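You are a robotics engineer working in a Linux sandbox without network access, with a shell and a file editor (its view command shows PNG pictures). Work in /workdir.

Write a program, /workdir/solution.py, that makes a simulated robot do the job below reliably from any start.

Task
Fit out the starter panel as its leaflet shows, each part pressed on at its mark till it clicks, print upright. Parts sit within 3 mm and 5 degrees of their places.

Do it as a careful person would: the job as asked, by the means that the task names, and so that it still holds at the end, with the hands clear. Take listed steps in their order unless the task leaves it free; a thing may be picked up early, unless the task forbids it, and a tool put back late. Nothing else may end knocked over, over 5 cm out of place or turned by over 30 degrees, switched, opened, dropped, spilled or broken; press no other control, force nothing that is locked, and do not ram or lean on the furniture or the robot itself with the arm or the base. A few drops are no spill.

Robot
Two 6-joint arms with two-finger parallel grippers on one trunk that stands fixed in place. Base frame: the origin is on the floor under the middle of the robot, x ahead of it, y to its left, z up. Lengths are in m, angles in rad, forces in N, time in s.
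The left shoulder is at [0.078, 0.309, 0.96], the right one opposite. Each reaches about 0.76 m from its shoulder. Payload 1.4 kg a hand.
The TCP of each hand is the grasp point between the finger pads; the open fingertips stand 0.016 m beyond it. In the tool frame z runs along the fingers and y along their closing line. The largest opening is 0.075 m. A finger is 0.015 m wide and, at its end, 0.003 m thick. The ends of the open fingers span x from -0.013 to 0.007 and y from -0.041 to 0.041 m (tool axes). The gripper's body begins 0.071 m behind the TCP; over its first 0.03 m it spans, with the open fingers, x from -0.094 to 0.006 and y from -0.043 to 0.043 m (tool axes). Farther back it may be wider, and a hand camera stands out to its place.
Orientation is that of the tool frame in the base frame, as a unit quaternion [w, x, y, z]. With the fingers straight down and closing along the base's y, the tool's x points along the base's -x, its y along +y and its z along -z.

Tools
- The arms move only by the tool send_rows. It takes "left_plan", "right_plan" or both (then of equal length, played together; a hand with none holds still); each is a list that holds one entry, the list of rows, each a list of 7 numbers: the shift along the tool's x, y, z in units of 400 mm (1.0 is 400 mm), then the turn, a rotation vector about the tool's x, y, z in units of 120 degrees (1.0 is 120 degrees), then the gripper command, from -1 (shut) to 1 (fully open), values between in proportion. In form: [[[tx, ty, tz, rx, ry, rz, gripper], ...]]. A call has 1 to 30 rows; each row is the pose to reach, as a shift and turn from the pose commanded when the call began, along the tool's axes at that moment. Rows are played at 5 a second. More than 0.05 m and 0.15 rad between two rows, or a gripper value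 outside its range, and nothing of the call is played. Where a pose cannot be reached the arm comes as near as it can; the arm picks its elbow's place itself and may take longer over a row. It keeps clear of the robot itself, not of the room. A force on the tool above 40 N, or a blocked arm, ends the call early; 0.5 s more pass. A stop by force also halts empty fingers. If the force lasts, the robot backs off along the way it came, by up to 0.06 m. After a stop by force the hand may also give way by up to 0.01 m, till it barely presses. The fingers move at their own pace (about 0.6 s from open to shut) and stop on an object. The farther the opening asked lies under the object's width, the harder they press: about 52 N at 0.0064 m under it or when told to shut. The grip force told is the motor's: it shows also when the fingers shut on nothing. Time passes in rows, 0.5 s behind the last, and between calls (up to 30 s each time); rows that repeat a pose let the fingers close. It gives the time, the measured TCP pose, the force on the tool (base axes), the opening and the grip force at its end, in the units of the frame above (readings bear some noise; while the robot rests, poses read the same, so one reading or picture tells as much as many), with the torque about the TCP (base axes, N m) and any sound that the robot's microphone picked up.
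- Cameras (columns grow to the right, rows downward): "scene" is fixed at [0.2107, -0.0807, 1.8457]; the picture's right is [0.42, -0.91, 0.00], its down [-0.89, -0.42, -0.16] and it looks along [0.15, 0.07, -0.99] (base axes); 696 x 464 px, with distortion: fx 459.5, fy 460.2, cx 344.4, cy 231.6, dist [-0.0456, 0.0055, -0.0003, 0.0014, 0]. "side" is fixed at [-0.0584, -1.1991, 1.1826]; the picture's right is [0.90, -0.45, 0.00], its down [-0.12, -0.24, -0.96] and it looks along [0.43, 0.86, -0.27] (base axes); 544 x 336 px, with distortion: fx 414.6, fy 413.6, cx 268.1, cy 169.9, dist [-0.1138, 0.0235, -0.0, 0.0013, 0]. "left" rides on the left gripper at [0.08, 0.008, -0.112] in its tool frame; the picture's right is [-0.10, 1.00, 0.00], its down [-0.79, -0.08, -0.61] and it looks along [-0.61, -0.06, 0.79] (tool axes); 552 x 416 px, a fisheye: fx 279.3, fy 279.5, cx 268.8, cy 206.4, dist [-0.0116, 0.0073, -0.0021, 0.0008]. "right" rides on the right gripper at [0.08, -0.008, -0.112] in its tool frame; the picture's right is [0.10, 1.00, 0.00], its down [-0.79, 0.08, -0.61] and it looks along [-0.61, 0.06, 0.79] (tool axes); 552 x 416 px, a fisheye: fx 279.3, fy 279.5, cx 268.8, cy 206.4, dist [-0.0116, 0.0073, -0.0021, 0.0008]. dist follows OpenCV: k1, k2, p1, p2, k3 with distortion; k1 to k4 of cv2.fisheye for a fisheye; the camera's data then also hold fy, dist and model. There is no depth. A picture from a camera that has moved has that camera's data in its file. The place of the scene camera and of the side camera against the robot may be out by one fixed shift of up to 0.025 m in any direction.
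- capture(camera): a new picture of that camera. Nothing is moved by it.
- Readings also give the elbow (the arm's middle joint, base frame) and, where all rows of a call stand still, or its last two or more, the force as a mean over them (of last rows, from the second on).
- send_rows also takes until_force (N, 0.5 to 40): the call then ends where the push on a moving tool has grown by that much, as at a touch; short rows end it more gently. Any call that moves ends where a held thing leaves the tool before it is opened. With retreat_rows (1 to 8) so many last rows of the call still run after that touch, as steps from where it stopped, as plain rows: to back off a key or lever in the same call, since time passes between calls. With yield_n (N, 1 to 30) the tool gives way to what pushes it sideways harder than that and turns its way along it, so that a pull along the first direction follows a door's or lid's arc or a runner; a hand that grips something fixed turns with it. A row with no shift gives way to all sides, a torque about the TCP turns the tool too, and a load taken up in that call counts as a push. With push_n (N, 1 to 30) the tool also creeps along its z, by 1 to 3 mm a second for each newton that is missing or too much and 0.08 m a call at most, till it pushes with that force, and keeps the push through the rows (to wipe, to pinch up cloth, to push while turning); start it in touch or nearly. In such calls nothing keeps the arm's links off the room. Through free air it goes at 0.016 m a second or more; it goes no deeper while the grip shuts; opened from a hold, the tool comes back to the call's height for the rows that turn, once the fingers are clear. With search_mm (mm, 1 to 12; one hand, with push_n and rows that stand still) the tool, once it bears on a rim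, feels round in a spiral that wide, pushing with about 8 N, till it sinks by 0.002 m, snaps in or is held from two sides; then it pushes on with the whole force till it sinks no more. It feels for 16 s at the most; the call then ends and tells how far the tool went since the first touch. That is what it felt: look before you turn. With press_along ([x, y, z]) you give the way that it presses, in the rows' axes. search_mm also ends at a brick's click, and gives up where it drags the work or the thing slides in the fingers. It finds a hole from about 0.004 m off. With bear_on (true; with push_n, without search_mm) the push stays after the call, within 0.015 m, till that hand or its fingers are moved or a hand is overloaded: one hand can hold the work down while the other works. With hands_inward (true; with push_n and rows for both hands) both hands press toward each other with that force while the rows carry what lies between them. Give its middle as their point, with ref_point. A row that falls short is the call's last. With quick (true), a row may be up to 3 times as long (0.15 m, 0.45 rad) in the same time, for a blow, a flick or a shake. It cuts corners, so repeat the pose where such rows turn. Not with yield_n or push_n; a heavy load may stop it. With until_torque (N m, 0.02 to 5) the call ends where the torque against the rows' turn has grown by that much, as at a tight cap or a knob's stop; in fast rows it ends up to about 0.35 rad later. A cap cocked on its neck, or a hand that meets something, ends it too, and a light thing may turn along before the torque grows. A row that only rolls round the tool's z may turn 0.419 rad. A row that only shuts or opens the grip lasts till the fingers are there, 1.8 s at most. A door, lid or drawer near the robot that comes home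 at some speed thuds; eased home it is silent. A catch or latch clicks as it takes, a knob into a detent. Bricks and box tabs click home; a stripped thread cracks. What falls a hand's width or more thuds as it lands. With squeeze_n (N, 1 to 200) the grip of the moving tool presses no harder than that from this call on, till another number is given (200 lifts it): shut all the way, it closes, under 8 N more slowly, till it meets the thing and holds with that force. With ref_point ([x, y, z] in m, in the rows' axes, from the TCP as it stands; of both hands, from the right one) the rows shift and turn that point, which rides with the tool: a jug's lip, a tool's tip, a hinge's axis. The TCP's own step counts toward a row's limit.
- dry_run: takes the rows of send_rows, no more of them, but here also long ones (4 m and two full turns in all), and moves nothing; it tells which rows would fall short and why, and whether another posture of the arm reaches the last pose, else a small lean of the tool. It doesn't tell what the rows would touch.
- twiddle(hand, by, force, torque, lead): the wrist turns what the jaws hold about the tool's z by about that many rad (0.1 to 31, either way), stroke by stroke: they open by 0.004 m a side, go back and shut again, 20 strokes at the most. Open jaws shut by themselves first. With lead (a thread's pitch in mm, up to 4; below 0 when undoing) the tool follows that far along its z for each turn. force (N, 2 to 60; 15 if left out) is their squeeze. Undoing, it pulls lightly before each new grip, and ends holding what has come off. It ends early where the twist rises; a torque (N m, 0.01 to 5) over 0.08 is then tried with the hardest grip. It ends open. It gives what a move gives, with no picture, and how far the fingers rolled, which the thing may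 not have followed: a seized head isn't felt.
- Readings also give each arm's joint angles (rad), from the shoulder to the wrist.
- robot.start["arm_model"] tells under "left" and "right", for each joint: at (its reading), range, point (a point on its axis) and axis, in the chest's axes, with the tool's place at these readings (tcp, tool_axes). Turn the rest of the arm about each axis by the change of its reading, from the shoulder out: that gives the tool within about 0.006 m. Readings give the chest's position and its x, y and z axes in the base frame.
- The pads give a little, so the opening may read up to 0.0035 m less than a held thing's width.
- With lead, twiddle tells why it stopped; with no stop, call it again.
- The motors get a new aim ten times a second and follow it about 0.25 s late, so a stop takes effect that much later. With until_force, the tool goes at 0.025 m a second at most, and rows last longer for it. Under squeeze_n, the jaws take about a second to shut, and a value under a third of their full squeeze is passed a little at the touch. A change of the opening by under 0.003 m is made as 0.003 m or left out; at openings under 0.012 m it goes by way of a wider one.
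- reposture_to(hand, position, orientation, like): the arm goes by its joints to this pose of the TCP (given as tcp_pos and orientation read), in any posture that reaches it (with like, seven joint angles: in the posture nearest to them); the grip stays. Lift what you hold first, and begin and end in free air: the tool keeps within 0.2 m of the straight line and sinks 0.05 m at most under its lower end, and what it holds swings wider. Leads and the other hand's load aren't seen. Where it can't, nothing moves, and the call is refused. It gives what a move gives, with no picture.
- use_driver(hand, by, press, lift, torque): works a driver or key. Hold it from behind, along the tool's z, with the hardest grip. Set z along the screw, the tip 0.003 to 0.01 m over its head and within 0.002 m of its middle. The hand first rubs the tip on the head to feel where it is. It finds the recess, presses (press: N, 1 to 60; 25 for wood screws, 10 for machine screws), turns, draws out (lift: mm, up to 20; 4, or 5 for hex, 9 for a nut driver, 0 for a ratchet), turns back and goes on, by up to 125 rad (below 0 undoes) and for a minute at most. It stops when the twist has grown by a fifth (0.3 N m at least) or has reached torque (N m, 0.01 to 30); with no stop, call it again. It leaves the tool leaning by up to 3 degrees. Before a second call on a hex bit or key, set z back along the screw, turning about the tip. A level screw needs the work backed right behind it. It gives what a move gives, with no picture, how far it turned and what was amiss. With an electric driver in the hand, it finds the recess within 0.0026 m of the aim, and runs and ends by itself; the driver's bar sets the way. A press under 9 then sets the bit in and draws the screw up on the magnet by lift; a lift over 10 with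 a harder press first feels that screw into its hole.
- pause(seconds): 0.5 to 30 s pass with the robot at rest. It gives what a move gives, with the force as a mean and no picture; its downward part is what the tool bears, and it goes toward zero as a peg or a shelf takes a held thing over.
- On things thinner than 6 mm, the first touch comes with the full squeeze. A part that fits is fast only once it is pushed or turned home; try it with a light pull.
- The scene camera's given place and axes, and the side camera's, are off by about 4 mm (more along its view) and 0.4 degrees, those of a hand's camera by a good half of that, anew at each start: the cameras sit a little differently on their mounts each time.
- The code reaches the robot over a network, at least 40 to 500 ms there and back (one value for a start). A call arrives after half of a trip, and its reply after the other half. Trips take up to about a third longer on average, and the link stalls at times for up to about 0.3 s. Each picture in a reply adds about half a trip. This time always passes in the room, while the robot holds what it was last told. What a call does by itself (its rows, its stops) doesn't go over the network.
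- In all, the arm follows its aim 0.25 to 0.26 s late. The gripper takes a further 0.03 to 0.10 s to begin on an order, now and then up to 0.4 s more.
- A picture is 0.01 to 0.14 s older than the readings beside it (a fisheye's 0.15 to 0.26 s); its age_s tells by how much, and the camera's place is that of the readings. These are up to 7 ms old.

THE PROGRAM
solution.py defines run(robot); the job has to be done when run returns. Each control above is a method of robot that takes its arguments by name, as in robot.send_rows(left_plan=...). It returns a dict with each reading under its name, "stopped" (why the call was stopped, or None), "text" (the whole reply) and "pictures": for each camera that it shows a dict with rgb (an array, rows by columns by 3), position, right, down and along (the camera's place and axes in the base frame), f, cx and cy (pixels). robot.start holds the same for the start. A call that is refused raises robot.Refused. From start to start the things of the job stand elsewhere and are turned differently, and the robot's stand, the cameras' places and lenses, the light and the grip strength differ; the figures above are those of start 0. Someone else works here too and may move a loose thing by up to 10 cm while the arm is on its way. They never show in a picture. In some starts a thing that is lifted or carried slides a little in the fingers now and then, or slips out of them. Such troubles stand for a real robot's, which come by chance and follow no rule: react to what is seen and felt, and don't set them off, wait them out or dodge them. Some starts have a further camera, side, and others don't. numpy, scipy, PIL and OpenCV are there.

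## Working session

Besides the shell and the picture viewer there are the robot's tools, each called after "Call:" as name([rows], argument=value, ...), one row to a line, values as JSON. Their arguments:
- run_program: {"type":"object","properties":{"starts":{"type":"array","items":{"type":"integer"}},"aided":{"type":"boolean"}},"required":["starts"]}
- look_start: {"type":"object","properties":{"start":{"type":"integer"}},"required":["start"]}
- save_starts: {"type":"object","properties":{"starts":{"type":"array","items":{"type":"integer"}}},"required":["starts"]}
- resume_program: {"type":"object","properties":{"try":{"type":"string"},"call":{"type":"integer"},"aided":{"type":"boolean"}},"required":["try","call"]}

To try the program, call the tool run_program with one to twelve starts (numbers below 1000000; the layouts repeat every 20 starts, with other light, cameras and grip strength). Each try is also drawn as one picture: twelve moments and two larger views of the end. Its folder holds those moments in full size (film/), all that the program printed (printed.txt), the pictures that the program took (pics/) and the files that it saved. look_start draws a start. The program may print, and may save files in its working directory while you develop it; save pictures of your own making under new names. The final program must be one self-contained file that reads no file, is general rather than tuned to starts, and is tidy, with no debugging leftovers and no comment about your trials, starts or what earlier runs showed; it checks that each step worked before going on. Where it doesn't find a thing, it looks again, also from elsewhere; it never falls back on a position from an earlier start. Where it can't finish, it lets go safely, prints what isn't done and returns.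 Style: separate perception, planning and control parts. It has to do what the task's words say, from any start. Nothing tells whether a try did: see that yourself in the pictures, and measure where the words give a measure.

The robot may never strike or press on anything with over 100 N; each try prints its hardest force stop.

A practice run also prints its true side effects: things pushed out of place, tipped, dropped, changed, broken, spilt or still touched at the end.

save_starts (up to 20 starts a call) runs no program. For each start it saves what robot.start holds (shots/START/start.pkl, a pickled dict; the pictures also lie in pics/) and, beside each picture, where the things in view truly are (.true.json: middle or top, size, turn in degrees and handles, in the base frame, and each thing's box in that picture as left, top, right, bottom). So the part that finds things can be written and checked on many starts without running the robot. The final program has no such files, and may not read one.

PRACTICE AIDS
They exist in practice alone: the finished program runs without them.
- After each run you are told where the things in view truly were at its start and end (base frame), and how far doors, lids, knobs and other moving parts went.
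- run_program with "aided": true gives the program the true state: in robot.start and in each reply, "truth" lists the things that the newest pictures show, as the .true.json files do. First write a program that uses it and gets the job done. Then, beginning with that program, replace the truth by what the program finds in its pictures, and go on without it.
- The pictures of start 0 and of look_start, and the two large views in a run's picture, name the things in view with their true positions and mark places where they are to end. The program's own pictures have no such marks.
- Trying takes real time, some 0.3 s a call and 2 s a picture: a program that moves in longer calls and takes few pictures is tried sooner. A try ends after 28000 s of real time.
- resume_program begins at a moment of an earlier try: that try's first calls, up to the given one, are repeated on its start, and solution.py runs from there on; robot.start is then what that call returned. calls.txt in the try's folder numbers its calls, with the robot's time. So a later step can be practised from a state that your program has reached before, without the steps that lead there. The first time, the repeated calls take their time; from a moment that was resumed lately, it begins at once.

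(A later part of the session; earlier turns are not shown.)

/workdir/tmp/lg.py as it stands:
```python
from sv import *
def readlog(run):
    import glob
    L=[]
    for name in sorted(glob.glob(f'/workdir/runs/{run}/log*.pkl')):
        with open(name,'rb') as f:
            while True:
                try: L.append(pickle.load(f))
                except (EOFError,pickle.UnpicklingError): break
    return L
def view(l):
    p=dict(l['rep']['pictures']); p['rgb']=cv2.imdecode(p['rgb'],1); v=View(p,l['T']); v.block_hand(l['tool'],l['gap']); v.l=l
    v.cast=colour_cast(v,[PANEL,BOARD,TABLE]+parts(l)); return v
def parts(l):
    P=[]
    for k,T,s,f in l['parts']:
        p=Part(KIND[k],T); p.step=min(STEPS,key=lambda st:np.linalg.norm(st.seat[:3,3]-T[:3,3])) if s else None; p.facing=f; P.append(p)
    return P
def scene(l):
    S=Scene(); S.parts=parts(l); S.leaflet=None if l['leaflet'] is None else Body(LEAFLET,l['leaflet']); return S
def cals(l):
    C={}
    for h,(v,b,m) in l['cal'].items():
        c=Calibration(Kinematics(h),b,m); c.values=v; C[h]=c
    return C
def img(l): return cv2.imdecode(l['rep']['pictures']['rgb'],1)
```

Call:
run_program(starts=[180,195,196,186,162,164,167,177,169,171,179,174], aided=true)

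```text
start 180: the program ran to its end; ended at 2600 s after 1323 calls; force stops 0; side effects: none; picture: runs/028_start180/film.png
truly, at the start (base frame, m): wide breaker middle [0.648, 0.147, 0.752], turned 0.0 degrees; narrow breaker middle [0.558, 0.275, 0.766], turned -90.0 degrees; narrow breaker middle [0.438, 0.275, 0.766], turned -90.0 degrees; blue timer middle [0.558, 0.218, 0.764], turned -90.0 degrees; relay socket middle [0.417, 0.317, 0.744], turned 99.0 degrees; end stop middle [0.441, -0.429, 0.732], turned -90.0 degrees; rail contactor middle [0.438, 0.135, 0.768], turned -90.0 degrees; overload relay middle [0.573, -0.23, 0.765], turned -90.0 degrees; grey terminal middle [0.325, -0.218, 0.735], turned 109.0 degrees; grey terminal middle [0.492, -0.205, 0.735], turned 113.0 degrees; grey terminal middle [0.414, -0.208, 0.735], turned 19.0 degrees; blue terminal middle [0.355, -0.363, 0.735], turned 0.0 degrees; green terminal middle [0.347, -0.292, 0.735], turned 0.0 degrees; end stop middle [0.398, -0.315, 0.745], turned -90.0 degrees; orange relay middle [0.611, -0.31, 0.739], turned -18.0 degrees; black contact block middle [0.523, -0.463, 0.736], turned -7.0 degrees
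truly, at the end (base frame, m): wide breaker middle [0.565, 0.008, 0.774], turned -90.0 degrees; narrow breaker middle [0.565, -0.046, 0.774], turned -90.0 degrees; narrow breaker middle [0.566, -0.029, 0.774], turned -90.0 degrees; blue timer middle [0.565, -0.066, 0.772], turned -90.0 degrees; relay socket middle [0.565, -0.091, 0.752], turned 90.0 degrees; end stop middle [0.421, -0.124, 0.753], turned 91.0 degrees; rail contactor middle [0.421, 0.013, 0.776], turned -90.0 degrees; overload relay middle [0.422, -0.033, 0.774], turned -91.0 degrees; grey terminal middle [0.421, -0.088, 0.758], turned -90.0 degrees; grey terminal middle [0.422, -0.062, 0.758], turned 90.0 degrees; grey terminal middle [0.422, -0.075, 0.758], turned -90.0 degrees; blue terminal middle [0.422, -0.1, 0.758], turned 90.0 degrees; green terminal middle [0.422, -0.112, 0.758], turned 90.0 degrees; end stop middle [0.566, -0.11, 0.754], turned -90.0 degrees; orange relay middle [0.565, -0.09, 0.781], turned -90.0 degrees; black contact block middle [0.422, 0.013, 0.827], turned 90.0 degrees
1.......2........ 1323 calls 58 min

start 195: the program ran to its end; ended at 1988 s after 1160 calls; force stops 0; side effects: none; picture: runs/028_start195/film.png
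truly, at the start (base frame, m): wide breaker middle [0.646, 0.25, 0.753], turned 0.0 degrees; narrow breaker middle [0.558, 0.325, 0.766], turned -90.0 degrees; narrow breaker middle [0.438, 0.325, 0.766], turned -90.0 degrees; blue timer middle [0.572, 0.4, 0.737], turned 90.0 degrees; relay socket middle [0.345, 0.369, 0.74], turned 176.0 degrees; end stop middle [0.372, -0.218, 0.734], turned 163.0 degrees; rail contactor middle [0.438, 0.185, 0.768], turned -90.0 degrees; overload relay middle [0.566, -0.411, 0.742], turned 115.0 degrees; grey terminal middle [0.428, -0.26, 0.735], turned 74.0 degrees; grey terminal middle [0.348, -0.302, 0.735], turned 44.0 degrees; grey terminal middle [0.398, -0.165, 0.75], turned -90.0 degrees; blue terminal middle [0.393, -0.385, 0.732], turned -90.0 degrees; green terminal middle [0.323, -0.242, 0.735], turned -155.0 degrees; end stop middle [0.332, -0.137, 0.734], turned -12.0 degrees; orange relay middle [0.598, -0.302, 0.739], turned 139.0 degrees; black contact block middle [0.604, -0.23, 0.745], turned -102.0 degrees
truly, at the end (base frame, m): wide breaker middle [0.565, 0.058, 0.774], turned -90.0 degrees; narrow breaker middle [0.565, 0.004, 0.774], turned -90.0 degrees; narrow breaker middle [0.565, 0.023, 0.774], turned -90.0 degrees; blue timer middle [0.566, -0.016, 0.772], turned -90.0 degrees; relay socket middle [0.565, -0.042, 0.752], turned 91.0 degrees; end stop middle [0.421, -0.074, 0.753], turned -90.0 degrees; rail contactor middle [0.422, 0.061, 0.776], turned -90.0 degrees; overload relay middle [0.421, 0.015, 0.773], turned -90.0 degrees; grey terminal middle [0.421, -0.026, 0.758], turned 90.0 degrees; grey terminal middle [0.421, -0.038, 0.758], turned 90.0 degrees; grey terminal middle [0.421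, -0.013, 0.758], turned 90.0 degrees; blue terminal middle [0.421, -0.05, 0.758], turned 90.0 degrees; green terminal middle [0.421, -0.062, 0.758], turned 91.0 degrees; end stop middle [0.565, -0.061, 0.753], turned -90.0 degrees; orange relay middle [0.565, -0.042, 0.781], turned -90.0 degrees; black contact block middle [0.422, 0.061, 0.827], turned -90.0 degrees
.......1......1.. 1160 calls 45 min

start 196: the program ran to its end; ended at 2222 s after 1218 calls; force stops 0; side effects: none; picture: runs/028_start196/film.png
truly, at the start (base frame, m): wide breaker middle [0.638, 0.187, 0.754], turned 0.0 degrees; narrow breaker middle [0.558, 0.325, 0.766], turned -90.0 degrees; narrow breaker middle [0.438, 0.325, 0.766], turned -90.0 degrees; blue timer middle [0.504, 0.383, 0.738], turned 90.0 degrees; relay socket middle [0.41, 0.404, 0.733], turned -78.0 degrees; end stop middle [0.398, -0.215, 0.745], turned -90.0 degrees; rail contactor middle [0.438, 0.185, 0.768], turned -90.0 degrees; overload relay middle [0.61, -0.229, 0.751], turned 9.0 degrees; grey terminal middle [0.398, -0.379, 0.733], turned -90.0 degrees; grey terminal middle [0.349, -0.307, 0.735], turned -39.0 degrees; grey terminal middle [0.341, -0.149, 0.735], turned 65.0 degrees; blue terminal middle [0.346, -0.234, 0.735], turned -173.0 degrees; green terminal middle [0.334, -0.098, 0.735], turned 4.0 degrees; end stop middle [0.48, -0.143, 0.734], turned 62.0 degrees; orange relay middle [0.604, -0.31, 0.739], turned 58.0 degrees; black contact block middle [0.523, -0.412, 0.736], turned -90.0 degrees
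truly, at the end (base frame, m): wide breaker middle [0.565, 0.058, 0.774], turned -90.0 degrees; narrow breaker middle [0.565, 0.021, 0.774], turned -91.0 degrees; narrow breaker middle [0.565, 0.003, 0.774], turned -90.0 degrees; blue timer middle [0.565, -0.017, 0.772], turned -90.0 degrees; relay socket middle [0.565, -0.042, 0.752], turned -90.0 degrees; end stop middle [0.565, -0.06, 0.753], turned -90.0 degrees; rail contactor middle [0.421, 0.062, 0.776], turned -90.0 degrees; overload relay middle [0.422, 0.015, 0.774], turned -90.0 degrees; grey terminal middle [0.422, -0.026, 0.758], turned 90.0 degrees; grey terminal middle [0.421, -0.038, 0.758], turned 90.0 degrees; grey terminal middle [0.422, -0.014, 0.758], turned 90.0 degrees; blue terminal middle [0.422, -0.05, 0.758], turned 91.0 degrees; green terminal middle [0.421, -0.063, 0.758], turned -90.0 degrees; end stop middle [0.421, -0.074, 0.753], turned 90.0 degrees; orange relay middle [0.565, -0.041, 0.781], turned -90.0 degrees; black contact block middle [0.421, 0.062, 0.827], turned 90.0 degrees
1................ 1218 calls 50 min

start 186: the program ran to its end; ended at 1763 s after 1162 calls; force stops 0; side effects: none; picture: runs/028_start186/film.png
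truly, at the start (base frame, m): wide breaker middle [0.583, 0.254, 0.755], turned 0.0 degrees; narrow breaker middle [0.508, 0.375, 0.766], turned -90.0 degrees; narrow breaker middle [0.388, 0.375, 0.766], turned -90.0 degrees; blue timer middle [0.459, 0.459, 0.735], turned 82.0 degrees; relay socket middle [0.388, 0.312, 0.744], turned -90.0 degrees; end stop middle [0.348, -0.165, 0.745], turned -90.0 degrees; rail contactor middle [0.388, 0.235, 0.768], turned -90.0 degrees; overload relay middle [0.523, -0.13, 0.765], turned -90.0 degrees; grey terminal middle [0.433, -0.115, 0.75], turned -90.0 degrees; grey terminal middle [0.433, -0.215, 0.75], turned -90.0 degrees; grey terminal middle [0.282, -0.142, 0.735], turned -136.0 degrees; blue terminal middle [0.283, -0.277, 0.735], turned -16.0 degrees; green terminal middle [0.433, -0.165, 0.75], turned -90.0 degrees; end stop middle [0.348, -0.215, 0.745], turned -90.0 degrees; orange relay middle [0.44, -0.329, 0.737], turned -90.0 degrees; black contact block middle [0.518, -0.372, 0.736], turned -158.0 degrees
truly, at the end (base frame, m): wide breaker middle [0.515, 0.108, 0.774], turned -90.0 degrees; narrow breaker middle [0.515, 0.055, 0.774], turned -90.0 degrees; narrow breaker middle [0.515, 0.073, 0.774], turned -90.0 degrees; blue timer middle [0.515, 0.034, 0.772], turned -90.0 degrees; relay socket middle [0.515, 0.008, 0.752], turned -90.0 degrees; end stop middle [0.371, -0.024, 0.754], turned 89.0 degrees; rail contactor middle [0.371, 0.111, 0.776], turned -90.0 degrees; overload relay middle [0.371, 0.065, 0.773], turned -90.0 degrees; grey terminal middle [0.371, 0.036, 0.758], turned 89.0 degrees; grey terminal middle [0.371, 0.024, 0.758], turned -91.0 degrees; grey terminal middle [0.371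, 0.012, 0.758], turned -91.0 degrees; blue terminal middle [0.371, 0.0, 0.758], turned -90.0 degrees; green terminal middle [0.371, -0.012, 0.758], turned 90.0 degrees; end stop middle [0.515, -0.011, 0.753], turned -90.0 degrees; orange relay middle [0.515, 0.008, 0.781], turned -89.0 degrees; black contact block middle [0.372, 0.111, 0.827], turned -90.0 degrees
..............1.. 1162 calls 41 min

start 162: the program ran to its end; ended at 1382 s after 869 calls; force stops 1, the hardest at 40 N; side effects: none; picture: runs/028_start162/film.png
truly, at the start (base frame, m): wide breaker middle [0.552, 0.113, 0.752], turned 0.0 degrees; narrow breaker middle [0.458, 0.275, 0.766], turned -90.0 degrees; narrow breaker middle [0.338, 0.275, 0.766], turned -90.0 degrees; blue timer middle [0.458, 0.218, 0.764], turned -90.0 degrees; relay socket middle [0.338, 0.212, 0.744], turned -90.0 degrees; end stop middle [0.243, -0.357, 0.734], turned 106.0 degrees; rail contactor middle [0.338, 0.135, 0.768], turned -90.0 degrees; overload relay middle [0.473, -0.23, 0.765], turned -90.0 degrees; grey terminal middle [0.383, -0.215, 0.75], turned -90.0 degrees; grey terminal middle [0.383, -0.315, 0.75], turned -90.0 degrees; grey terminal middle [0.298, -0.215, 0.75], turned -90.0 degrees; blue terminal middle [0.383, -0.365, 0.75], turned -90.0 degrees; green terminal middle [0.26, -0.267, 0.735], turned -65.0 degrees; end stop middle [0.222, -0.158, 0.734], turned 176.0 degrees; orange relay middle [0.469, -0.422, 0.739], turned -93.0 degrees; black contact block middle [0.392, -0.455, 0.736], turned -77.0 degrees
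truly, at the end (base frame, m): wide breaker middle [0.465, 0.008, 0.774], turned -90.0 degrees; narrow breaker middle [0.466, -0.027, 0.774], turned -90.0 degrees; narrow breaker middle [0.467, -0.045, 0.775], turned -90.0 degrees; blue timer middle [0.465, -0.067, 0.772], turned -90.0 degrees; relay socket middle [0.465, -0.092, 0.752], turned -90.0 degrees; end stop middle [0.465, -0.111, 0.753], turned -90.0 degrees; rail contactor middle [0.322, 0.012, 0.776], turned -90.0 degrees; overload relay middle [0.321, -0.035, 0.773], turned -90.0 degrees; grey terminal middle [0.321, -0.088, 0.758], turned -90.0 degrees; grey terminal middle [0.321, -0.076, 0.758], turned -90.0 degrees; grey terminal middle [0.321, -0.063, 0.758], turned -90.0 degrees; blue terminal middle [0.321, -0.1, 0.758], turned 90.0 degrees; green terminal middle [0.321, -0.113, 0.758], turned -90.0 degrees; end stop middle [0.321, -0.124, 0.753], turned -89.0 degrees; orange relay middle [0.465, -0.091, 0.781], turned 90.0 degrees; black contact block middle [0.322, 0.012, 0.827], turned 90.0 degrees
.1............... 869 calls 33 min

start 164: the program ran to its end; ended at 1848 s after 903 calls; force stops 0; side effects: none; picture: runs/028_start164/film.png
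truly, at the start (base frame, m): wide breaker middle [0.458, 0.19, 0.766], turned -90.0 degrees; narrow breaker middle [0.458, 0.325, 0.766], turned -90.0 degrees; narrow breaker middle [0.338, 0.325, 0.766], turned -90.0 degrees; blue timer middle [0.436, 0.4, 0.736], turned 90.0 degrees; relay socket middle [0.323, 0.408, 0.733], turned -83.0 degrees; end stop middle [0.253, -0.22, 0.734], turned -81.0 degrees; rail contactor middle [0.338, 0.185, 0.768], turned -90.0 degrees; overload relay middle [0.473, -0.18, 0.765], turned -90.0 degrees; grey terminal middle [0.383, -0.165, 0.75], turned -90.0 degrees; grey terminal middle [0.383, -0.265, 0.75], turned -90.0 degrees; grey terminal middle [0.231, -0.172, 0.735], turned 147.0 degrees; blue terminal middle [0.286, -0.375, 0.734], turned -90.0 degrees; green terminal middle [0.319, -0.159, 0.735], turned -66.0 degrees; end stop middle [0.243, -0.269, 0.734], turned -117.0 degrees; orange relay middle [0.485, -0.407, 0.73], turned -62.0 degrees; black contact block middle [0.473, -0.258, 0.745], turned -90.0 degrees
truly, at the end (base frame, m): wide breaker middle [0.465, 0.058, 0.774], turned -90.0 degrees; narrow breaker middle [0.465, 0.023, 0.774], turned -90.0 degrees; narrow breaker middle [0.466, 0.005, 0.774], turned -90.0 degrees; blue timer middle [0.466, -0.015, 0.772], turned -90.0 degrees; relay socket middle [0.465, -0.041, 0.752], turned 90.0 degrees; end stop middle [0.465, -0.061, 0.753], turned 90.0 degrees; rail contactor middle [0.321, 0.062, 0.776], turned -90.0 degrees; overload relay middle [0.321, 0.016, 0.773], turned -90.0 degrees; grey terminal middle [0.321, -0.012, 0.758], turned -90.0 degrees; grey terminal middle [0.322, -0.025, 0.758], turned -91.0 degrees; grey terminal middle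 [0.321, -0.037, 0.758], turned 89.0 degrees; blue terminal middle [0.321, -0.049, 0.758], turned 89.0 degrees; green terminal middle [0.321, -0.063, 0.758], turned -90.0 degrees; end stop middle [0.322, -0.075, 0.754], turned -91.0 degrees; orange relay middle [0.465, -0.041, 0.781], turned -90.0 degrees; black contact block middle [0.321, 0.062, 0.827], turned -90.0 degrees
................. 903 calls 42 min

start 167: the program ran to its end; ended at 1881 s after 1063 calls; force stops 0; side effects: none; picture: runs/028_start167/film.png
truly, at the start (base frame, m): wide breaker middle [0.557, 0.389, 0.752], turned 0.0 degrees; narrow breaker middle [0.458, 0.425, 0.766], turned -90.0 degrees; narrow breaker middle [0.338, 0.425, 0.766], turned -90.0 degrees; blue timer middle [0.414, 0.5, 0.736], turned 90.0 degrees; relay socket middle [0.338, 0.362, 0.744], turned -90.0 degrees; end stop middle [0.285, -0.047, 0.734], turned 174.0 degrees; rail contactor middle [0.338, 0.285, 0.768], turned -90.0 degrees; overload relay middle [0.505, -0.084, 0.751], turned -43.0 degrees; grey terminal middle [0.235, 0.134, 0.735], turned -7.0 degrees; grey terminal middle [0.265, -0.227, 0.735], turned 15.0 degrees; grey terminal middle [0.236, -0.061, 0.735], turned 26.0 degrees; blue terminal middle [0.341, -0.288, 0.732], turned -90.0 degrees; green terminal middle [0.401, -0.063, 0.735], turned -120.0 degrees; end stop middle [0.219, 0.06, 0.734], turned -174.0 degrees; orange relay middle [0.418, -0.295, 0.73], turned -44.0 degrees; black contact block middle [0.473, -0.158, 0.745], turned -90.0 degrees
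truly, at the end (base frame, m): wide breaker middle [0.465, 0.158, 0.774], turned -90.0 degrees; narrow breaker middle [0.465, 0.104, 0.774], turned -90.0 degrees; narrow breaker middle [0.465, 0.123, 0.774], turned -90.0 degrees; blue timer middle [0.465, 0.084, 0.772], turned -90.0 degrees; relay socket middle [0.465, 0.058, 0.752], turned 90.0 degrees; end stop middle [0.465, 0.04, 0.754], turned 89.0 degrees; rail contactor middle [0.322, 0.161, 0.777], turned -90.0 degrees; overload relay middle [0.321, 0.116, 0.773], turned -90.0 degrees; grey terminal middle [0.321, 0.063, 0.758], turned 90.0 degrees; grey terminal middle [0.321, 0.087, 0.758], turned -89.0 degrees; grey terminal middle [0.321, 0.075, 0.758], turned 90.0 degrees; blue terminal middle [0.321, 0.05, 0.758], turned 91.0 degrees; green terminal middle [0.321, 0.038, 0.758], turned 90.0 degrees; end stop middle [0.321, 0.027, 0.753], turned 91.0 degrees; orange relay middle [0.465, 0.058, 0.781], turned 90.0 degrees; black contact block middle [0.322, 0.161, 0.827], turned 90.0 degrees
1.......1........ 1063 calls 43 min

start 177: the program ran to its end; ended at 3733 s after 2301 calls; force stops 1, the hardest at 40 N; side effects: sp relay is still touched; picture: runs/028_start177/film.png
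truly, at the start (base frame, m): wide breaker middle [0.557, 0.226, 0.752], turned 0.0 degrees; narrow breaker middle [0.458, 0.375, 0.766], turned -90.0 degrees; narrow breaker middle [0.338, 0.375, 0.766], turned -90.0 degrees; blue timer middle [0.471, 0.45, 0.736], turned 90.0 degrees; relay socket middle [0.338, 0.312, 0.744], turned -90.0 degrees; end stop middle [0.223, -0.005, 0.734], turned -17.0 degrees; rail contactor middle [0.338, 0.235, 0.768], turned -90.0 degrees; overload relay middle [0.473, -0.13, 0.765], turned -90.0 degrees; grey terminal middle [0.383, -0.115, 0.75], turned -90.0 degrees; grey terminal middle [0.383, -0.215, 0.75], turned -90.0 degrees; grey terminal middle [0.228, 0.099, 0.735], turned 118.0 degrees; blue terminal middle [0.233, -0.101, 0.735], turned -95.0 degrees; green terminal middle [0.242, -0.21, 0.735], turned 116.0 degrees; end stop middle [0.261, -0.288, 0.734], turned 0.0 degrees; orange relay middle [0.423, -0.352, 0.73], turned 72.0 degrees; black contact block middle [0.51, -0.204, 0.745], turned 170.0 degrees
truly, at the end (base frame, m): wide breaker middle [0.466, 0.108, 0.774], turned -90.0 degrees; narrow breaker middle [0.466, 0.072, 0.774], turned -90.0 degrees; narrow breaker middle [0.466, 0.055, 0.774], turned -90.0 degrees; blue timer middle [0.514, 0.289, 0.74], turned -171.0 degrees; relay socket middle [0.339, 0.312, 0.744], turned -90.0 degrees; end stop middle [0.322, -0.024, 0.754], turned 91.0 degrees; rail contactor middle [0.322, 0.111, 0.776], turned -90.0 degrees; overload relay middle [0.322, 0.065, 0.773], turned -90.0 degrees; grey terminal middle [0.322, 0.025, 0.758], turned -89.0 degrees; grey terminal middle [0.322, 0.037, 0.758], turned 90.0 degrees; grey terminal middle [0.322, 0.012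, 0.758], turned -90.0 degrees; blue terminal middle [0.322, 0.0, 0.758], turned -89.0 degrees; green terminal middle [0.322, -0.012, 0.758], turned 91.0 degrees; end stop middle [0.466, -0.012, 0.754], turned 91.0 degrees; orange relay middle [0.46, 0.004, 0.778], turned -90.0 degrees; black contact block middle [0.322, 0.111, 0.827], turned 90.0 degrees
...FF4.1..2.11.<1<1<1 cap 2301 calls 85 min

start 169: the program ran to its end; ended at 2380 s after 1307 calls; force stops 0; side effects: none; picture: runs/028_start169/film.png
truly, at the start (base frame, m): wide breaker middle [0.522, 0.168, 0.755], turned 18.0 degrees; narrow breaker middle [0.458, 0.325, 0.766], turned -90.0 degrees; narrow breaker middle [0.338, 0.325, 0.766], turned -90.0 degrees; blue timer middle [0.5, 0.391, 0.737], turned 90.0 degrees; relay socket middle [0.283, 0.402, 0.733], turned 161.0 degrees; end stop middle [0.227, -0.018, 0.734], turned 30.0 degrees; rail contactor middle [0.338, 0.185, 0.768], turned -90.0 degrees; overload relay middle [0.473, -0.397, 0.748], turned -90.0 degrees; grey terminal middle [0.383, -0.165, 0.75], turned -90.0 degrees; grey terminal middle [0.31, -0.38, 0.733], turned -90.0 degrees; grey terminal middle [0.244, -0.146, 0.735], turned -57.0 degrees; blue terminal middle [0.235, -0.274, 0.735], turned -23.0 degrees; green terminal middle [0.319, -0.146, 0.735], turned -66.0 degrees; end stop middle [0.247, -0.195, 0.734], turned -66.0 degrees; orange relay middle [0.493, -0.229, 0.739], turned -109.0 degrees; black contact block middle [0.394, -0.38, 0.743], turned 66.0 degrees
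truly, at the end (base frame, m): wide breaker middle [0.465, 0.058, 0.774], turned -90.0 degrees; narrow breaker middle [0.466, 0.023, 0.774], turned -90.0 degrees; narrow breaker middle [0.465, 0.005, 0.774], turned -90.0 degrees; blue timer middle [0.465, -0.015, 0.772], turned -91.0 degrees; relay socket middle [0.465, -0.041, 0.752], turned 90.0 degrees; end stop middle [0.321, -0.075, 0.754], turned 89.0 degrees; rail contactor middle [0.321, 0.063, 0.776], turned -90.0 degrees; overload relay middle [0.321, 0.017, 0.773], turned -90.0 degrees; grey terminal middle [0.321, -0.012, 0.758], turned -90.0 degrees; grey terminal middle [0.321, -0.036, 0.758], turned 89.0 degrees; grey terminal middle [0.321, -0.024, 0.758], turned 90.0 degrees; blue terminal middle [0.321, -0.049, 0.758], turned 90.0 degrees; green terminal middle [0.321, -0.062, 0.758], turned 90.0 degrees; end stop middle [0.465, -0.06, 0.753], turned 91.0 degrees; orange relay middle [0.465, -0.041, 0.781], turned 90.0 degrees; black contact block middle [0.321, 0.063, 0.827], turned -90.0 degrees
..11.3.1.......1. 1307 calls 56 min

start 171: the program ran to its end; ended at 1810 s after 1060 calls; force stops 0; side effects: none; picture: runs/028_start171/film.png
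truly, at the start (base frame, m): wide breaker middle [0.516, 0.193, 0.755], turned -9.0 degrees; narrow breaker middle [0.458, 0.325, 0.766], turned -90.0 degrees; narrow breaker middle [0.338, 0.325, 0.766], turned -90.0 degrees; blue timer middle [0.46, 0.381, 0.738], turned 90.0 degrees; relay socket middle [0.338, 0.262, 0.744], turned -90.0 degrees; end stop middle [0.256, -0.345, 0.734], turned -174.0 degrees; rail contactor middle [0.338, 0.185, 0.768], turned -90.0 degrees; overload relay middle [0.473, -0.18, 0.765], turned -90.0 degrees; grey terminal middle [0.272, -0.157, 0.735], turned -178.0 degrees; grey terminal middle [0.335, -0.378, 0.733], turned -90.0 degrees; grey terminal middle [0.323, -0.134, 0.735], turned -53.0 degrees; blue terminal middle [0.242, -0.25, 0.735], turned -16.0 degrees; green terminal middle [0.383, -0.215, 0.75], turned -90.0 degrees; end stop middle [0.298, -0.265, 0.745], turned -90.0 degrees; orange relay middle [0.505, -0.408, 0.73], turned -165.0 degrees; black contact block middle [0.502, -0.25, 0.745], turned 129.0 degrees
truly, at the end (base frame, m): wide breaker middle [0.465, 0.059, 0.774], turned -90.0 degrees; narrow breaker middle [0.465, 0.023, 0.774], turned -90.0 degrees; narrow breaker middle [0.465, 0.005, 0.774], turned -90.0 degrees; blue timer middle [0.465, -0.016, 0.772], turned -91.0 degrees; relay socket middle [0.465, -0.041, 0.752], turned -90.0 degrees; end stop middle [0.321, -0.075, 0.754], turned -90.0 degrees; rail contactor middle [0.321, 0.062, 0.776], turned -90.0 degrees; overload relay middle [0.321, 0.015, 0.773], turned -90.0 degrees; grey terminal middle [0.321, -0.013, 0.758], turned 90.0 degrees; grey terminal middle [0.321, -0.025, 0.758], turned 90.0 degrees; grey terminal middle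 [0.321, -0.037, 0.758], turned 90.0 degrees; blue terminal middle [0.321, -0.05, 0.758], turned -90.0 degrees; green terminal middle [0.321, -0.062, 0.758], turned -90.0 degrees; end stop middle [0.465, -0.061, 0.753], turned -89.0 degrees; orange relay middle [0.465, -0.041, 0.781], turned -90.0 degrees; black contact block middle [0.321, 0.062, 0.827], turned -90.0 degrees
1....1........1.. 1060 calls 43 min

start 179: the program ran to its end; ended at 1878 s after 1129 calls; force stops 0; side effects: none; picture: runs/028_start179/film.png
truly, at the start (base frame, m): wide breaker middle [0.525, 0.135, 0.755], turned 0.0 degrees; narrow breaker middle [0.458, 0.275, 0.766], turned -90.0 degrees; narrow breaker middle [0.338, 0.275, 0.766], turned -90.0 degrees; blue timer middle [0.438, 0.364, 0.735], turned 90.0 degrees; relay socket middle [0.338, 0.212, 0.744], turned -90.0 degrees; end stop middle [0.407, -0.19, 0.734], turned -53.0 degrees; rail contactor middle [0.338, 0.135, 0.768], turned -90.0 degrees; overload relay middle [0.49, -0.243, 0.751], turned 135.0 degrees; grey terminal middle [0.336, -0.183, 0.735], turned 65.0 degrees; grey terminal middle [0.263, -0.186, 0.735], turned 59.0 degrees; grey terminal middle [0.298, -0.215, 0.75], turned -90.0 degrees; blue terminal middle [0.239, -0.291, 0.735], turned -177.0 degrees; green terminal middle [0.353, -0.434, 0.732], turned -90.0 degrees; end stop middle [0.276, -0.344, 0.734], turned 12.0 degrees; orange relay middle [0.418, -0.433, 0.735], turned -90.0 degrees; black contact block middle [0.501, -0.326, 0.745], turned 59.0 degrees
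truly, at the end (base frame, m): wide breaker middle [0.465, 0.008, 0.774], turned -90.0 degrees; narrow breaker middle [0.466, -0.028, 0.774], turned -91.0 degrees; narrow breaker middle [0.465, -0.046, 0.774], turned -90.0 degrees; blue timer middle [0.465, -0.066, 0.772], turned -90.0 degrees; relay socket middle [0.465, -0.091, 0.752], turned -90.0 degrees; end stop middle [0.321, -0.126, 0.754], turned -90.0 degrees; rail contactor middle [0.321, 0.012, 0.776], turned -90.0 degrees; overload relay middle [0.322, -0.034, 0.774], turned -90.0 degrees; grey terminal middle [0.322, -0.088, 0.758], turned -91.0 degrees; grey terminal middle [0.321, -0.075, 0.758], turned 90.0 degrees; grey terminal middle [0.321, -0.063, 0.758], turned -90.0 degrees; blue terminal middle [0.321, -0.1, 0.758], turned 90.0 degrees; green terminal middle [0.321, -0.112, 0.758], turned -90.0 degrees; end stop middle [0.465, -0.11, 0.753], turned -90.0 degrees; orange relay middle [0.465, -0.091, 0.781], turned -90.0 degrees; black contact block middle [0.321, 0.012, 0.827], turned 90.0 degrees
1................ 1129 calls 45 min

start 174: the program ran to its end; ended at 1683 s after 938 calls; force stops 0; side effects: none; picture: runs/028_start174/film.png
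truly, at the start (base frame, m): wide breaker middle [0.555, 0.225, 0.752], turned 0.0 degrees; narrow breaker middle [0.458, 0.375, 0.766], turned -90.0 degrees; narrow breaker middle [0.338, 0.375, 0.766], turned -90.0 degrees; blue timer middle [0.458, 0.318, 0.764], turned -90.0 degrees; relay socket middle [0.338, 0.312, 0.744], turned -90.0 degrees; end stop middle [0.253, -0.156, 0.734], turned -135.0 degrees; rail contactor middle [0.338, 0.235, 0.768], turned -90.0 degrees; overload relay middle [0.473, -0.13, 0.765], turned -90.0 degrees; grey terminal middle [0.367, -0.101, 0.735], turned -76.0 degrees; grey terminal middle [0.358, -0.315, 0.735], turned -91.0 degrees; grey terminal middle [0.245, -0.099, 0.735], turned -117.0 degrees; blue terminal middle [0.383, -0.265, 0.75], turned -90.0 degrees; green terminal middle [0.383, -0.165, 0.75], turned -90.0 degrees; end stop middle [0.246, -0.25, 0.734], turned -69.0 degrees; orange relay middle [0.487, -0.355, 0.73], turned 148.0 degrees; black contact block middle [0.391, -0.372, 0.736], turned 170.0 degrees
truly, at the end (base frame, m): wide breaker middle [0.465, 0.108, 0.774], turned -90.0 degrees; narrow breaker middle [0.466, 0.055, 0.774], turned -90.0 degrees; narrow breaker middle [0.465, 0.073, 0.774], turned -90.0 degrees; blue timer middle [0.465, 0.034, 0.772], turned -90.0 degrees; relay socket middle [0.465, 0.008, 0.752], turned 89.0 degrees; end stop middle [0.321, -0.025, 0.753], turned 90.0 degrees; rail contactor middle [0.322, 0.112, 0.776], turned -90.0 degrees; overload relay middle [0.321, 0.065, 0.773], turned -90.0 degrees; grey terminal middle [0.321, 0.011, 0.758], turned 90.0 degrees; grey terminal middle [0.321, 0.037, 0.758], turned -90.0 degrees; grey terminal middle [0.322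, 0.024, 0.758], turned 88.0 degrees; blue terminal middle [0.321, -0.001, 0.758], turned 90.0 degrees; green terminal middle [0.321, -0.013, 0.758], turned -90.0 degrees; end stop middle [0.465, -0.01, 0.754], turned 89.0 degrees; orange relay middle [0.466, 0.008, 0.781], turned -90.0 degrees; black contact block middle [0.322, 0.112, 0.827], turned -90.0 degrees
................. 938 calls 39 min
```

```bash
cd /workdir; ls; ls runs | tail -15; grep -n "SETBACK\|BLAME\|RELOCATE\|DEAD\|pop\|SILENT\|HIGHER" runs/028*/out.txt | cut -c1-220 | head -80
```

```text
__pycache__
dev
old
pics
runs
shots
solution.py
src
start0
tmp
027_start166
027_start175
027_start176
028_start162
028_start164
028_start167
028_start169
028_start171
028_start174
028_start177
028_start179
028_start180
028_start186
028_start195
028_start196
runs/028_start162/out.txt:61:  SETBACK the left arm fell short: stopped in row 3 (left hand): the force on the tool passed its limit at 40 N (the readings are from after the stop); the commanded pose is now the measured 
runs/028_start167/out.txt:4:  SETBACK the wide breaker isn't where it was
runs/028_start167/out.txt:238:f1.7   SETBACK the grey terminal isn't where it was
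runs/028_start167/out.txt:428:2.4 0.8    HIGHER [-0.1  0.7 -5.5  3.8 10.3 -2.7] 0.0468
runs/028_start169/out.txt:60:f5.7 6.0 5.9 5.9 5.9 f0.4   SETBACK something is in the way of the left hand
runs/028_start169/out.txt:97:  SETBACK the left arm fell short: stopped in row 7 (left hand): the held thing left the tool; the commanded pose is now the measured one
runs/028_start169/out.txt:159:  SETBACK the end stop isn't where it was
runs/028_start169/out.txt:168:  SETBACK the end stop isn't where it was
runs/028_start169/out.txt:177:  SETBACK the end stop isn't where it was
runs/028_start169/out.txt:249:  SETBACK the right arm fell short: stopped in row 7 (right hand): the held thing left the tool; the commanded pose is now the measured one
runs/028_start169/out.txt:589:f1.6   SETBACK the orange relay didn't click
runs/028_start171/out.txt:12:  SETBACK the contactor near the wide breaker isn't where it was
runs/028_start171/out.txt:139:f0.7   SETBACK the end stop isn't where it was
runs/028_start171/out.txt:465:f0.5   SETBACK the contact block didn't click
runs/028_start177/out.txt:132:f4.4 f42.8 44.7   SETBACK something is in the way of the left hand
runs/028_start177/out.txt:134:f7.7 f44.7 48.6   SETBACK something is in the way of the left hand
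runs/028_start177/out.txt:136:f6.2 f44.4 45.2   SETBACK something is in the way of the left hand
runs/028_start177/out.txt:138:f4.6 f44.2 44.0   SETBACK something is in the way of the left hand
runs/028_start177/out.txt:140:f6.8 f43.0 46.9   SETBACK something is in the way of the left hand
runs/028_start177/out.txt:142:f4.4 f43.9 46.2   SETBACK something is in the way of the left hand
runs/028_start177/out.txt:144:f5.5 f43.9 47.3   SETBACK something is in the way of the left hand
runs/028_start177/out.txt:147:f10.2 f47.6 51.3   SETBACK something is in the way of the left hand
runs/028_start177/out.txt:149:f4.8 f43.0 44.3   SETBACK something is in the way of the left hand
runs/028_start177/out.txt:151:f3.9 f37.1 43.0   SETBACK something is in the way of the left hand
runs/028_start177/out.txt:153:f4.9 f28.1 28.8   SETBACK something is in the way of the left hand
runs/028_start177/out.txt:155:f1.4 f20.6 23.0   SETBACK something is in the way of the left hand
runs/028_start177/out.txt:157:f5.0 f17.4 18.7   SETBACK something is in the way of the left hand
runs/028_start177/out.txt:159:f4.8 f16.7 17.7   SETBACK something is in the way of the left hand
runs/028_start177/out.txt:162:f2.1 f14.1 14.6 14.1 13.9 12.7   SETBACK something is in the way of the left hand
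runs/028_start177/out.txt:164:f3.6 f18.8 19.8   SETBACK something is in the way of the left hand
runs/028_start177/out.txt:166:f1.4 f11.5 12.3 12.3 12.3 12.2   SETBACK something is in the way of the left hand
runs/028_start177/out.txt:171:  SETBACK the timer didn't stay as it was set down
runs/028_start177/out.txt:233:  SETBACK the grey terminal near the overload relay isn't where it was
runs/028_start177/out.txt:325:  SETBACK the right arm fell short: stopped in row 7 (right hand): the held thing left the tool; the commanded pose is now the measured one
runs/028_start177/out.txt:331:  SETBACK the grey terminal isn't where it was
runs/028_start177/out.txt:415:f0.2   SETBACK the green terminal isn't where it was
runs/028_start177/out.txt:458:f0.9   SETBACK the end stop isn't where it was
runs/028_start177/out.txt:574:f15.4   SETBACK the orange relay didn't click
runs/028_start177/out.txt:640:f2.1   SETBACK the orange relay didn't click
runs/028_start177/out.txt:701:f3.2   SETBACK the orange relay didn't click
runs/028_start177/out.txt:744:   !! 1573 {'heard': 'pop'} stopped in row 7 (right hand): the force on the tool passed its limit at 40 N (the readings are from after the stop); the commanded pose is now the measured one
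runs/028_start177/out.txt:745:  SETBACK the right arm fell short: stopped in row 7 (right hand): the force on the tool passed its limit at 40 N (the readings are from after the stop); the commanded pose is now the measur
runs/028_start177/out.txt:746:  BLAME
runs/028_start177/out.txt:752:  SETBACK the end stop isn't where it was
runs/028_start177/out.txt:846:f3.9   SETBACK the orange relay didn't click
runs/028_start177/out.txt:891:   !! 1868 {'heard': 'pop'} None
runs/028_start177/out.txt:895:f8.3   SETBACK a fitted part has come off
runs/028_start177/out.txt:896:  BLAME
runs/028_start177/out.txt:905:f2.1   SETBACK the fingers didn't shut on the end stop as they should
runs/028_start177/out.txt:978:   !! 2052 {'heard': 'pop'} None
runs/028_start177/out.txt:982:f1.3   SETBACK a fitted part has come off
runs/028_start177/out.txt:983:  BLAME
runs/028_start177/out.txt:991:f2.4   SETBACK the fingers didn't shut on the end stop as they should
runs/028_start179/out.txt:13:  SETBACK the wide breaker isn't where it was
runs/028_start180/out.txt:4:f16.3 16.4   SETBACK something is in the way of the left hand
runs/028_start180/out.txt:277:  SETBACK the right arm fell short: out of reach
runs/028_start180/out.txt:289:f3.9   SETBACK the right arm fell short: out of reach
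runs/028_start186/out.txt:410:f7.3 7.5 15.4 f1.5   SETBACK something is in the way of the right hand
runs/028_start195/out.txt:244:  SETBACK the overload relay isn't where it was
runs/028_start195/out.txt:450:f1.6   SETBACK the contact block can't be taken that way after all
runs/028_start196/out.txt:5:f6.0 6.1 6.6 7.9 7.8 7.5 f1.9   SETBACK something is in the way of the left hand
```

```bash
cd /workdir; wc -l src/*; cd tmp; python u5.py 028 | tail -30
```

```text
    68 src/a_geometry.py
   132 src/b_shapes.py
   140 src/c_kit.py
   145 src/d_robot.py
   220 src/e_vision.py
   166 src/f_calibration.py
   298 src/g_finding.py
   115 src/g_scene.py
   208 src/h_planning.py
   263 src/i_regrasp.py
   218 src/k_arm.py
   496 src/l_skills.py
  2469 total
177 15L2 #1423 z0.4,-0.0 cL b2.0 | -1,1,9 > -3,-2,-0 | -5,-6,-17 t3 y-1 no
177 15L3 #1434 z0.4,-0.0 cL b2.0 | -4,3,12 > -5,0,3 | -7,-3,-17 -7,-2,-17 -6,-2,-17 -6,-2,-17 t3 y0 no
177 15L4 #1449 z0.4,-0.0 cL b2.0 | 0,1,11 > -1,0,4 | -5,-5,-17 t3 y-1 no
177 15R0 #1509 z-0.3,-0.0 cR b0.0 | 1,1,9 > 3,-1,3 | 3,-2,-24 3,-2,-24 3,-1,-24 3,-1,-24 t1 y0 no
177 15R1 #1542 z-0.3,-0.0 cR b-1.4 | 1,1,8 > 3,-2,3 | 4,-3,-17 4,-3,-17 3,-3,-17 1,0,-24 t2 y0 no
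177 15R2 #1570 z-0.3,-0.0 cR b | 3,1,12 > -9,3,36 |  t2 y1 no
177 15R0 #1690 z-0.4,0.0 cR b0.0 | 2,1,9 > 3,0,5 | 3,-3,-17 3,-3,-17 3,-3,-17 3,-3,-17 t2 y0 no
177 15R1 #1712 z-0.4,0.0 cR b-0.6 | 1,1,9 > 0,0,5 | 4,-10,-17 t3 y1 no
177 15R2 #1733 z-0.4,0.0 cR b-2.7 | 3,1,9 > 4,-1,4 | 3,-7,-17 t3 y0 no
177 15R3 #1748 z-0.4,0.0 cR b-3.1 | 0,2,10 > 1,1,8 | 3,-10,-17 t3 y0 no
177 15R4 #1771 z-0.4,0.0 cR b-4.0 | 4,2,11 > 4,-2,4 | 2,-3,-17 2,-3,-17 2,-3,-17 1,-3,-17 t2 y1 no
177 15R0 #1819 z-0.0,0.3 c- b0.0 | 0,0,9 > 1,-2,3 | -1,-4,-17 -1,-4,-17 -1,-4,-17 -1,-4,-17 t2 y1 no
177 15R1 #1842 z-0.0,0.3 c- b1.5 | -1,-1,8 > 0,-4,4 | 1,-6,-17 1,-6,-17 1,-6,-17 1,-6,-17 t3 y0 no
177 15R2 #1863 z-0.0,0.3 c- b0.1 | 1,-1,8 > 2,-2,3 | 1,-5,-8 -1,-5,-8 -16,-5,-17* t5 y1 no
177 15R0 #2006 z0.0,0.5 c- b0.0 | -1,-1,9 > 1,-3,3 | 1,-5,-5 1,-5,-5 1,-5,-5 1,-5,-5 t1 y0 no
177 15R1 #2028 z0.0,0.5 c- b-1.3 | -1,-1,9 > 0,-2,1 | 0,-10,-17 t2 y1 no
177 15R2 #2048 z0.0,0.5 c- b-1.0 | 1,-2,9 > 1,-3,6 | 0,-6,-5 -6,-6,-6 -15,-10,-17* t3 y2 no
177 15R0 #2192 z-0.3,-0.0 cR b0.0 | 0,1,8 > 2,-1,-1 | 3,-3,-17 3,-3,-17 2,-3,-17 2,-3,-17 t2 y0 no
177 15R1 #2218 z-0.3,-0.0 cR b-2.8 | -1,1,7 > 2,-3,-1 | 0,-3,-17 0,-2,-17 0,-2,-17 0,-2,-17 t1 y0 no
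177 15R2 #2249 z-0.3,-0.0 cR b-1.6 | 0,1,9 > 1,0,4 | 3,-5,-17 3,-5,-17 3,-5,-17 3,-4,-17 t2 y0 no
177 15R3 #2268 z-0.3,-0.0 cR b-4.0 | -1,3,9 > 0,1,4 | -4,-4,-17 t2 y0 no
177 15R4 #2291 z-0.3,-0.0 cR b2.0 | 4,2,9 > 3,1,-0 | 4,-4,-17 4,-4,-17 4,-4,-17 4,-4,-17 t2 y0 no
179  7R0 #594 z-0.1,-0.0 cR b0.0 | 0,2,11 > 3,-0,6 | 3,-0,1 3,-0,1 3,-0,1 3,-0,1 t2 y0 no
180  4R0 #547 z-0.1,0.0 cL b0.0 | 0,1,13 > 1,-2,7 | 1,-2,7 1,-2,7 1,-2,7 1,-2,7 t1 y0 no
180  4R1 #580 z-0.1,0.0 cL b0.0 | 0,1,8 > 0,4,6 | 0,4,6 0,4,6 0,4,6 0,4,6 t1 y0 no
186  4R0 #402 z-0.6,-0.0 cR b0.0 | 3,1,10 > 3,-1,6 | 4,-0,0 4,-0,0 4,-0,0 4,-0,0 t1 y-1 no
186 15R0 #1099 z-0.5,0.0 cR b0.0 | 2,1,11 > 3,0,7 | 2,0,7 2,0,7 2,0,7 2,0,7 t1 y1 no
195  3R0 #394 z-0.5,0.0 cL b0.0 | 0,2,9 > 0,2,7 | 0,2,7 0,2,7 0,3,6 0,3,6 t1 y-1 no
196 15R0 #1123 z-0.4,0.0 cL b0.0 | -1,-0,11 > -1,-2,7 | -1,-2,7 -1,-2,7 -1,-1,7 -1,-1,6 t1 y0 no
196 15R1 #1145 z-0.4,0.0 cL b0.6 | -2,-1,10 > -1,-1,7 | -1,-1,6 -1,-1,6 -1,-1,6 -1,-1,6 t1 y0 no
```

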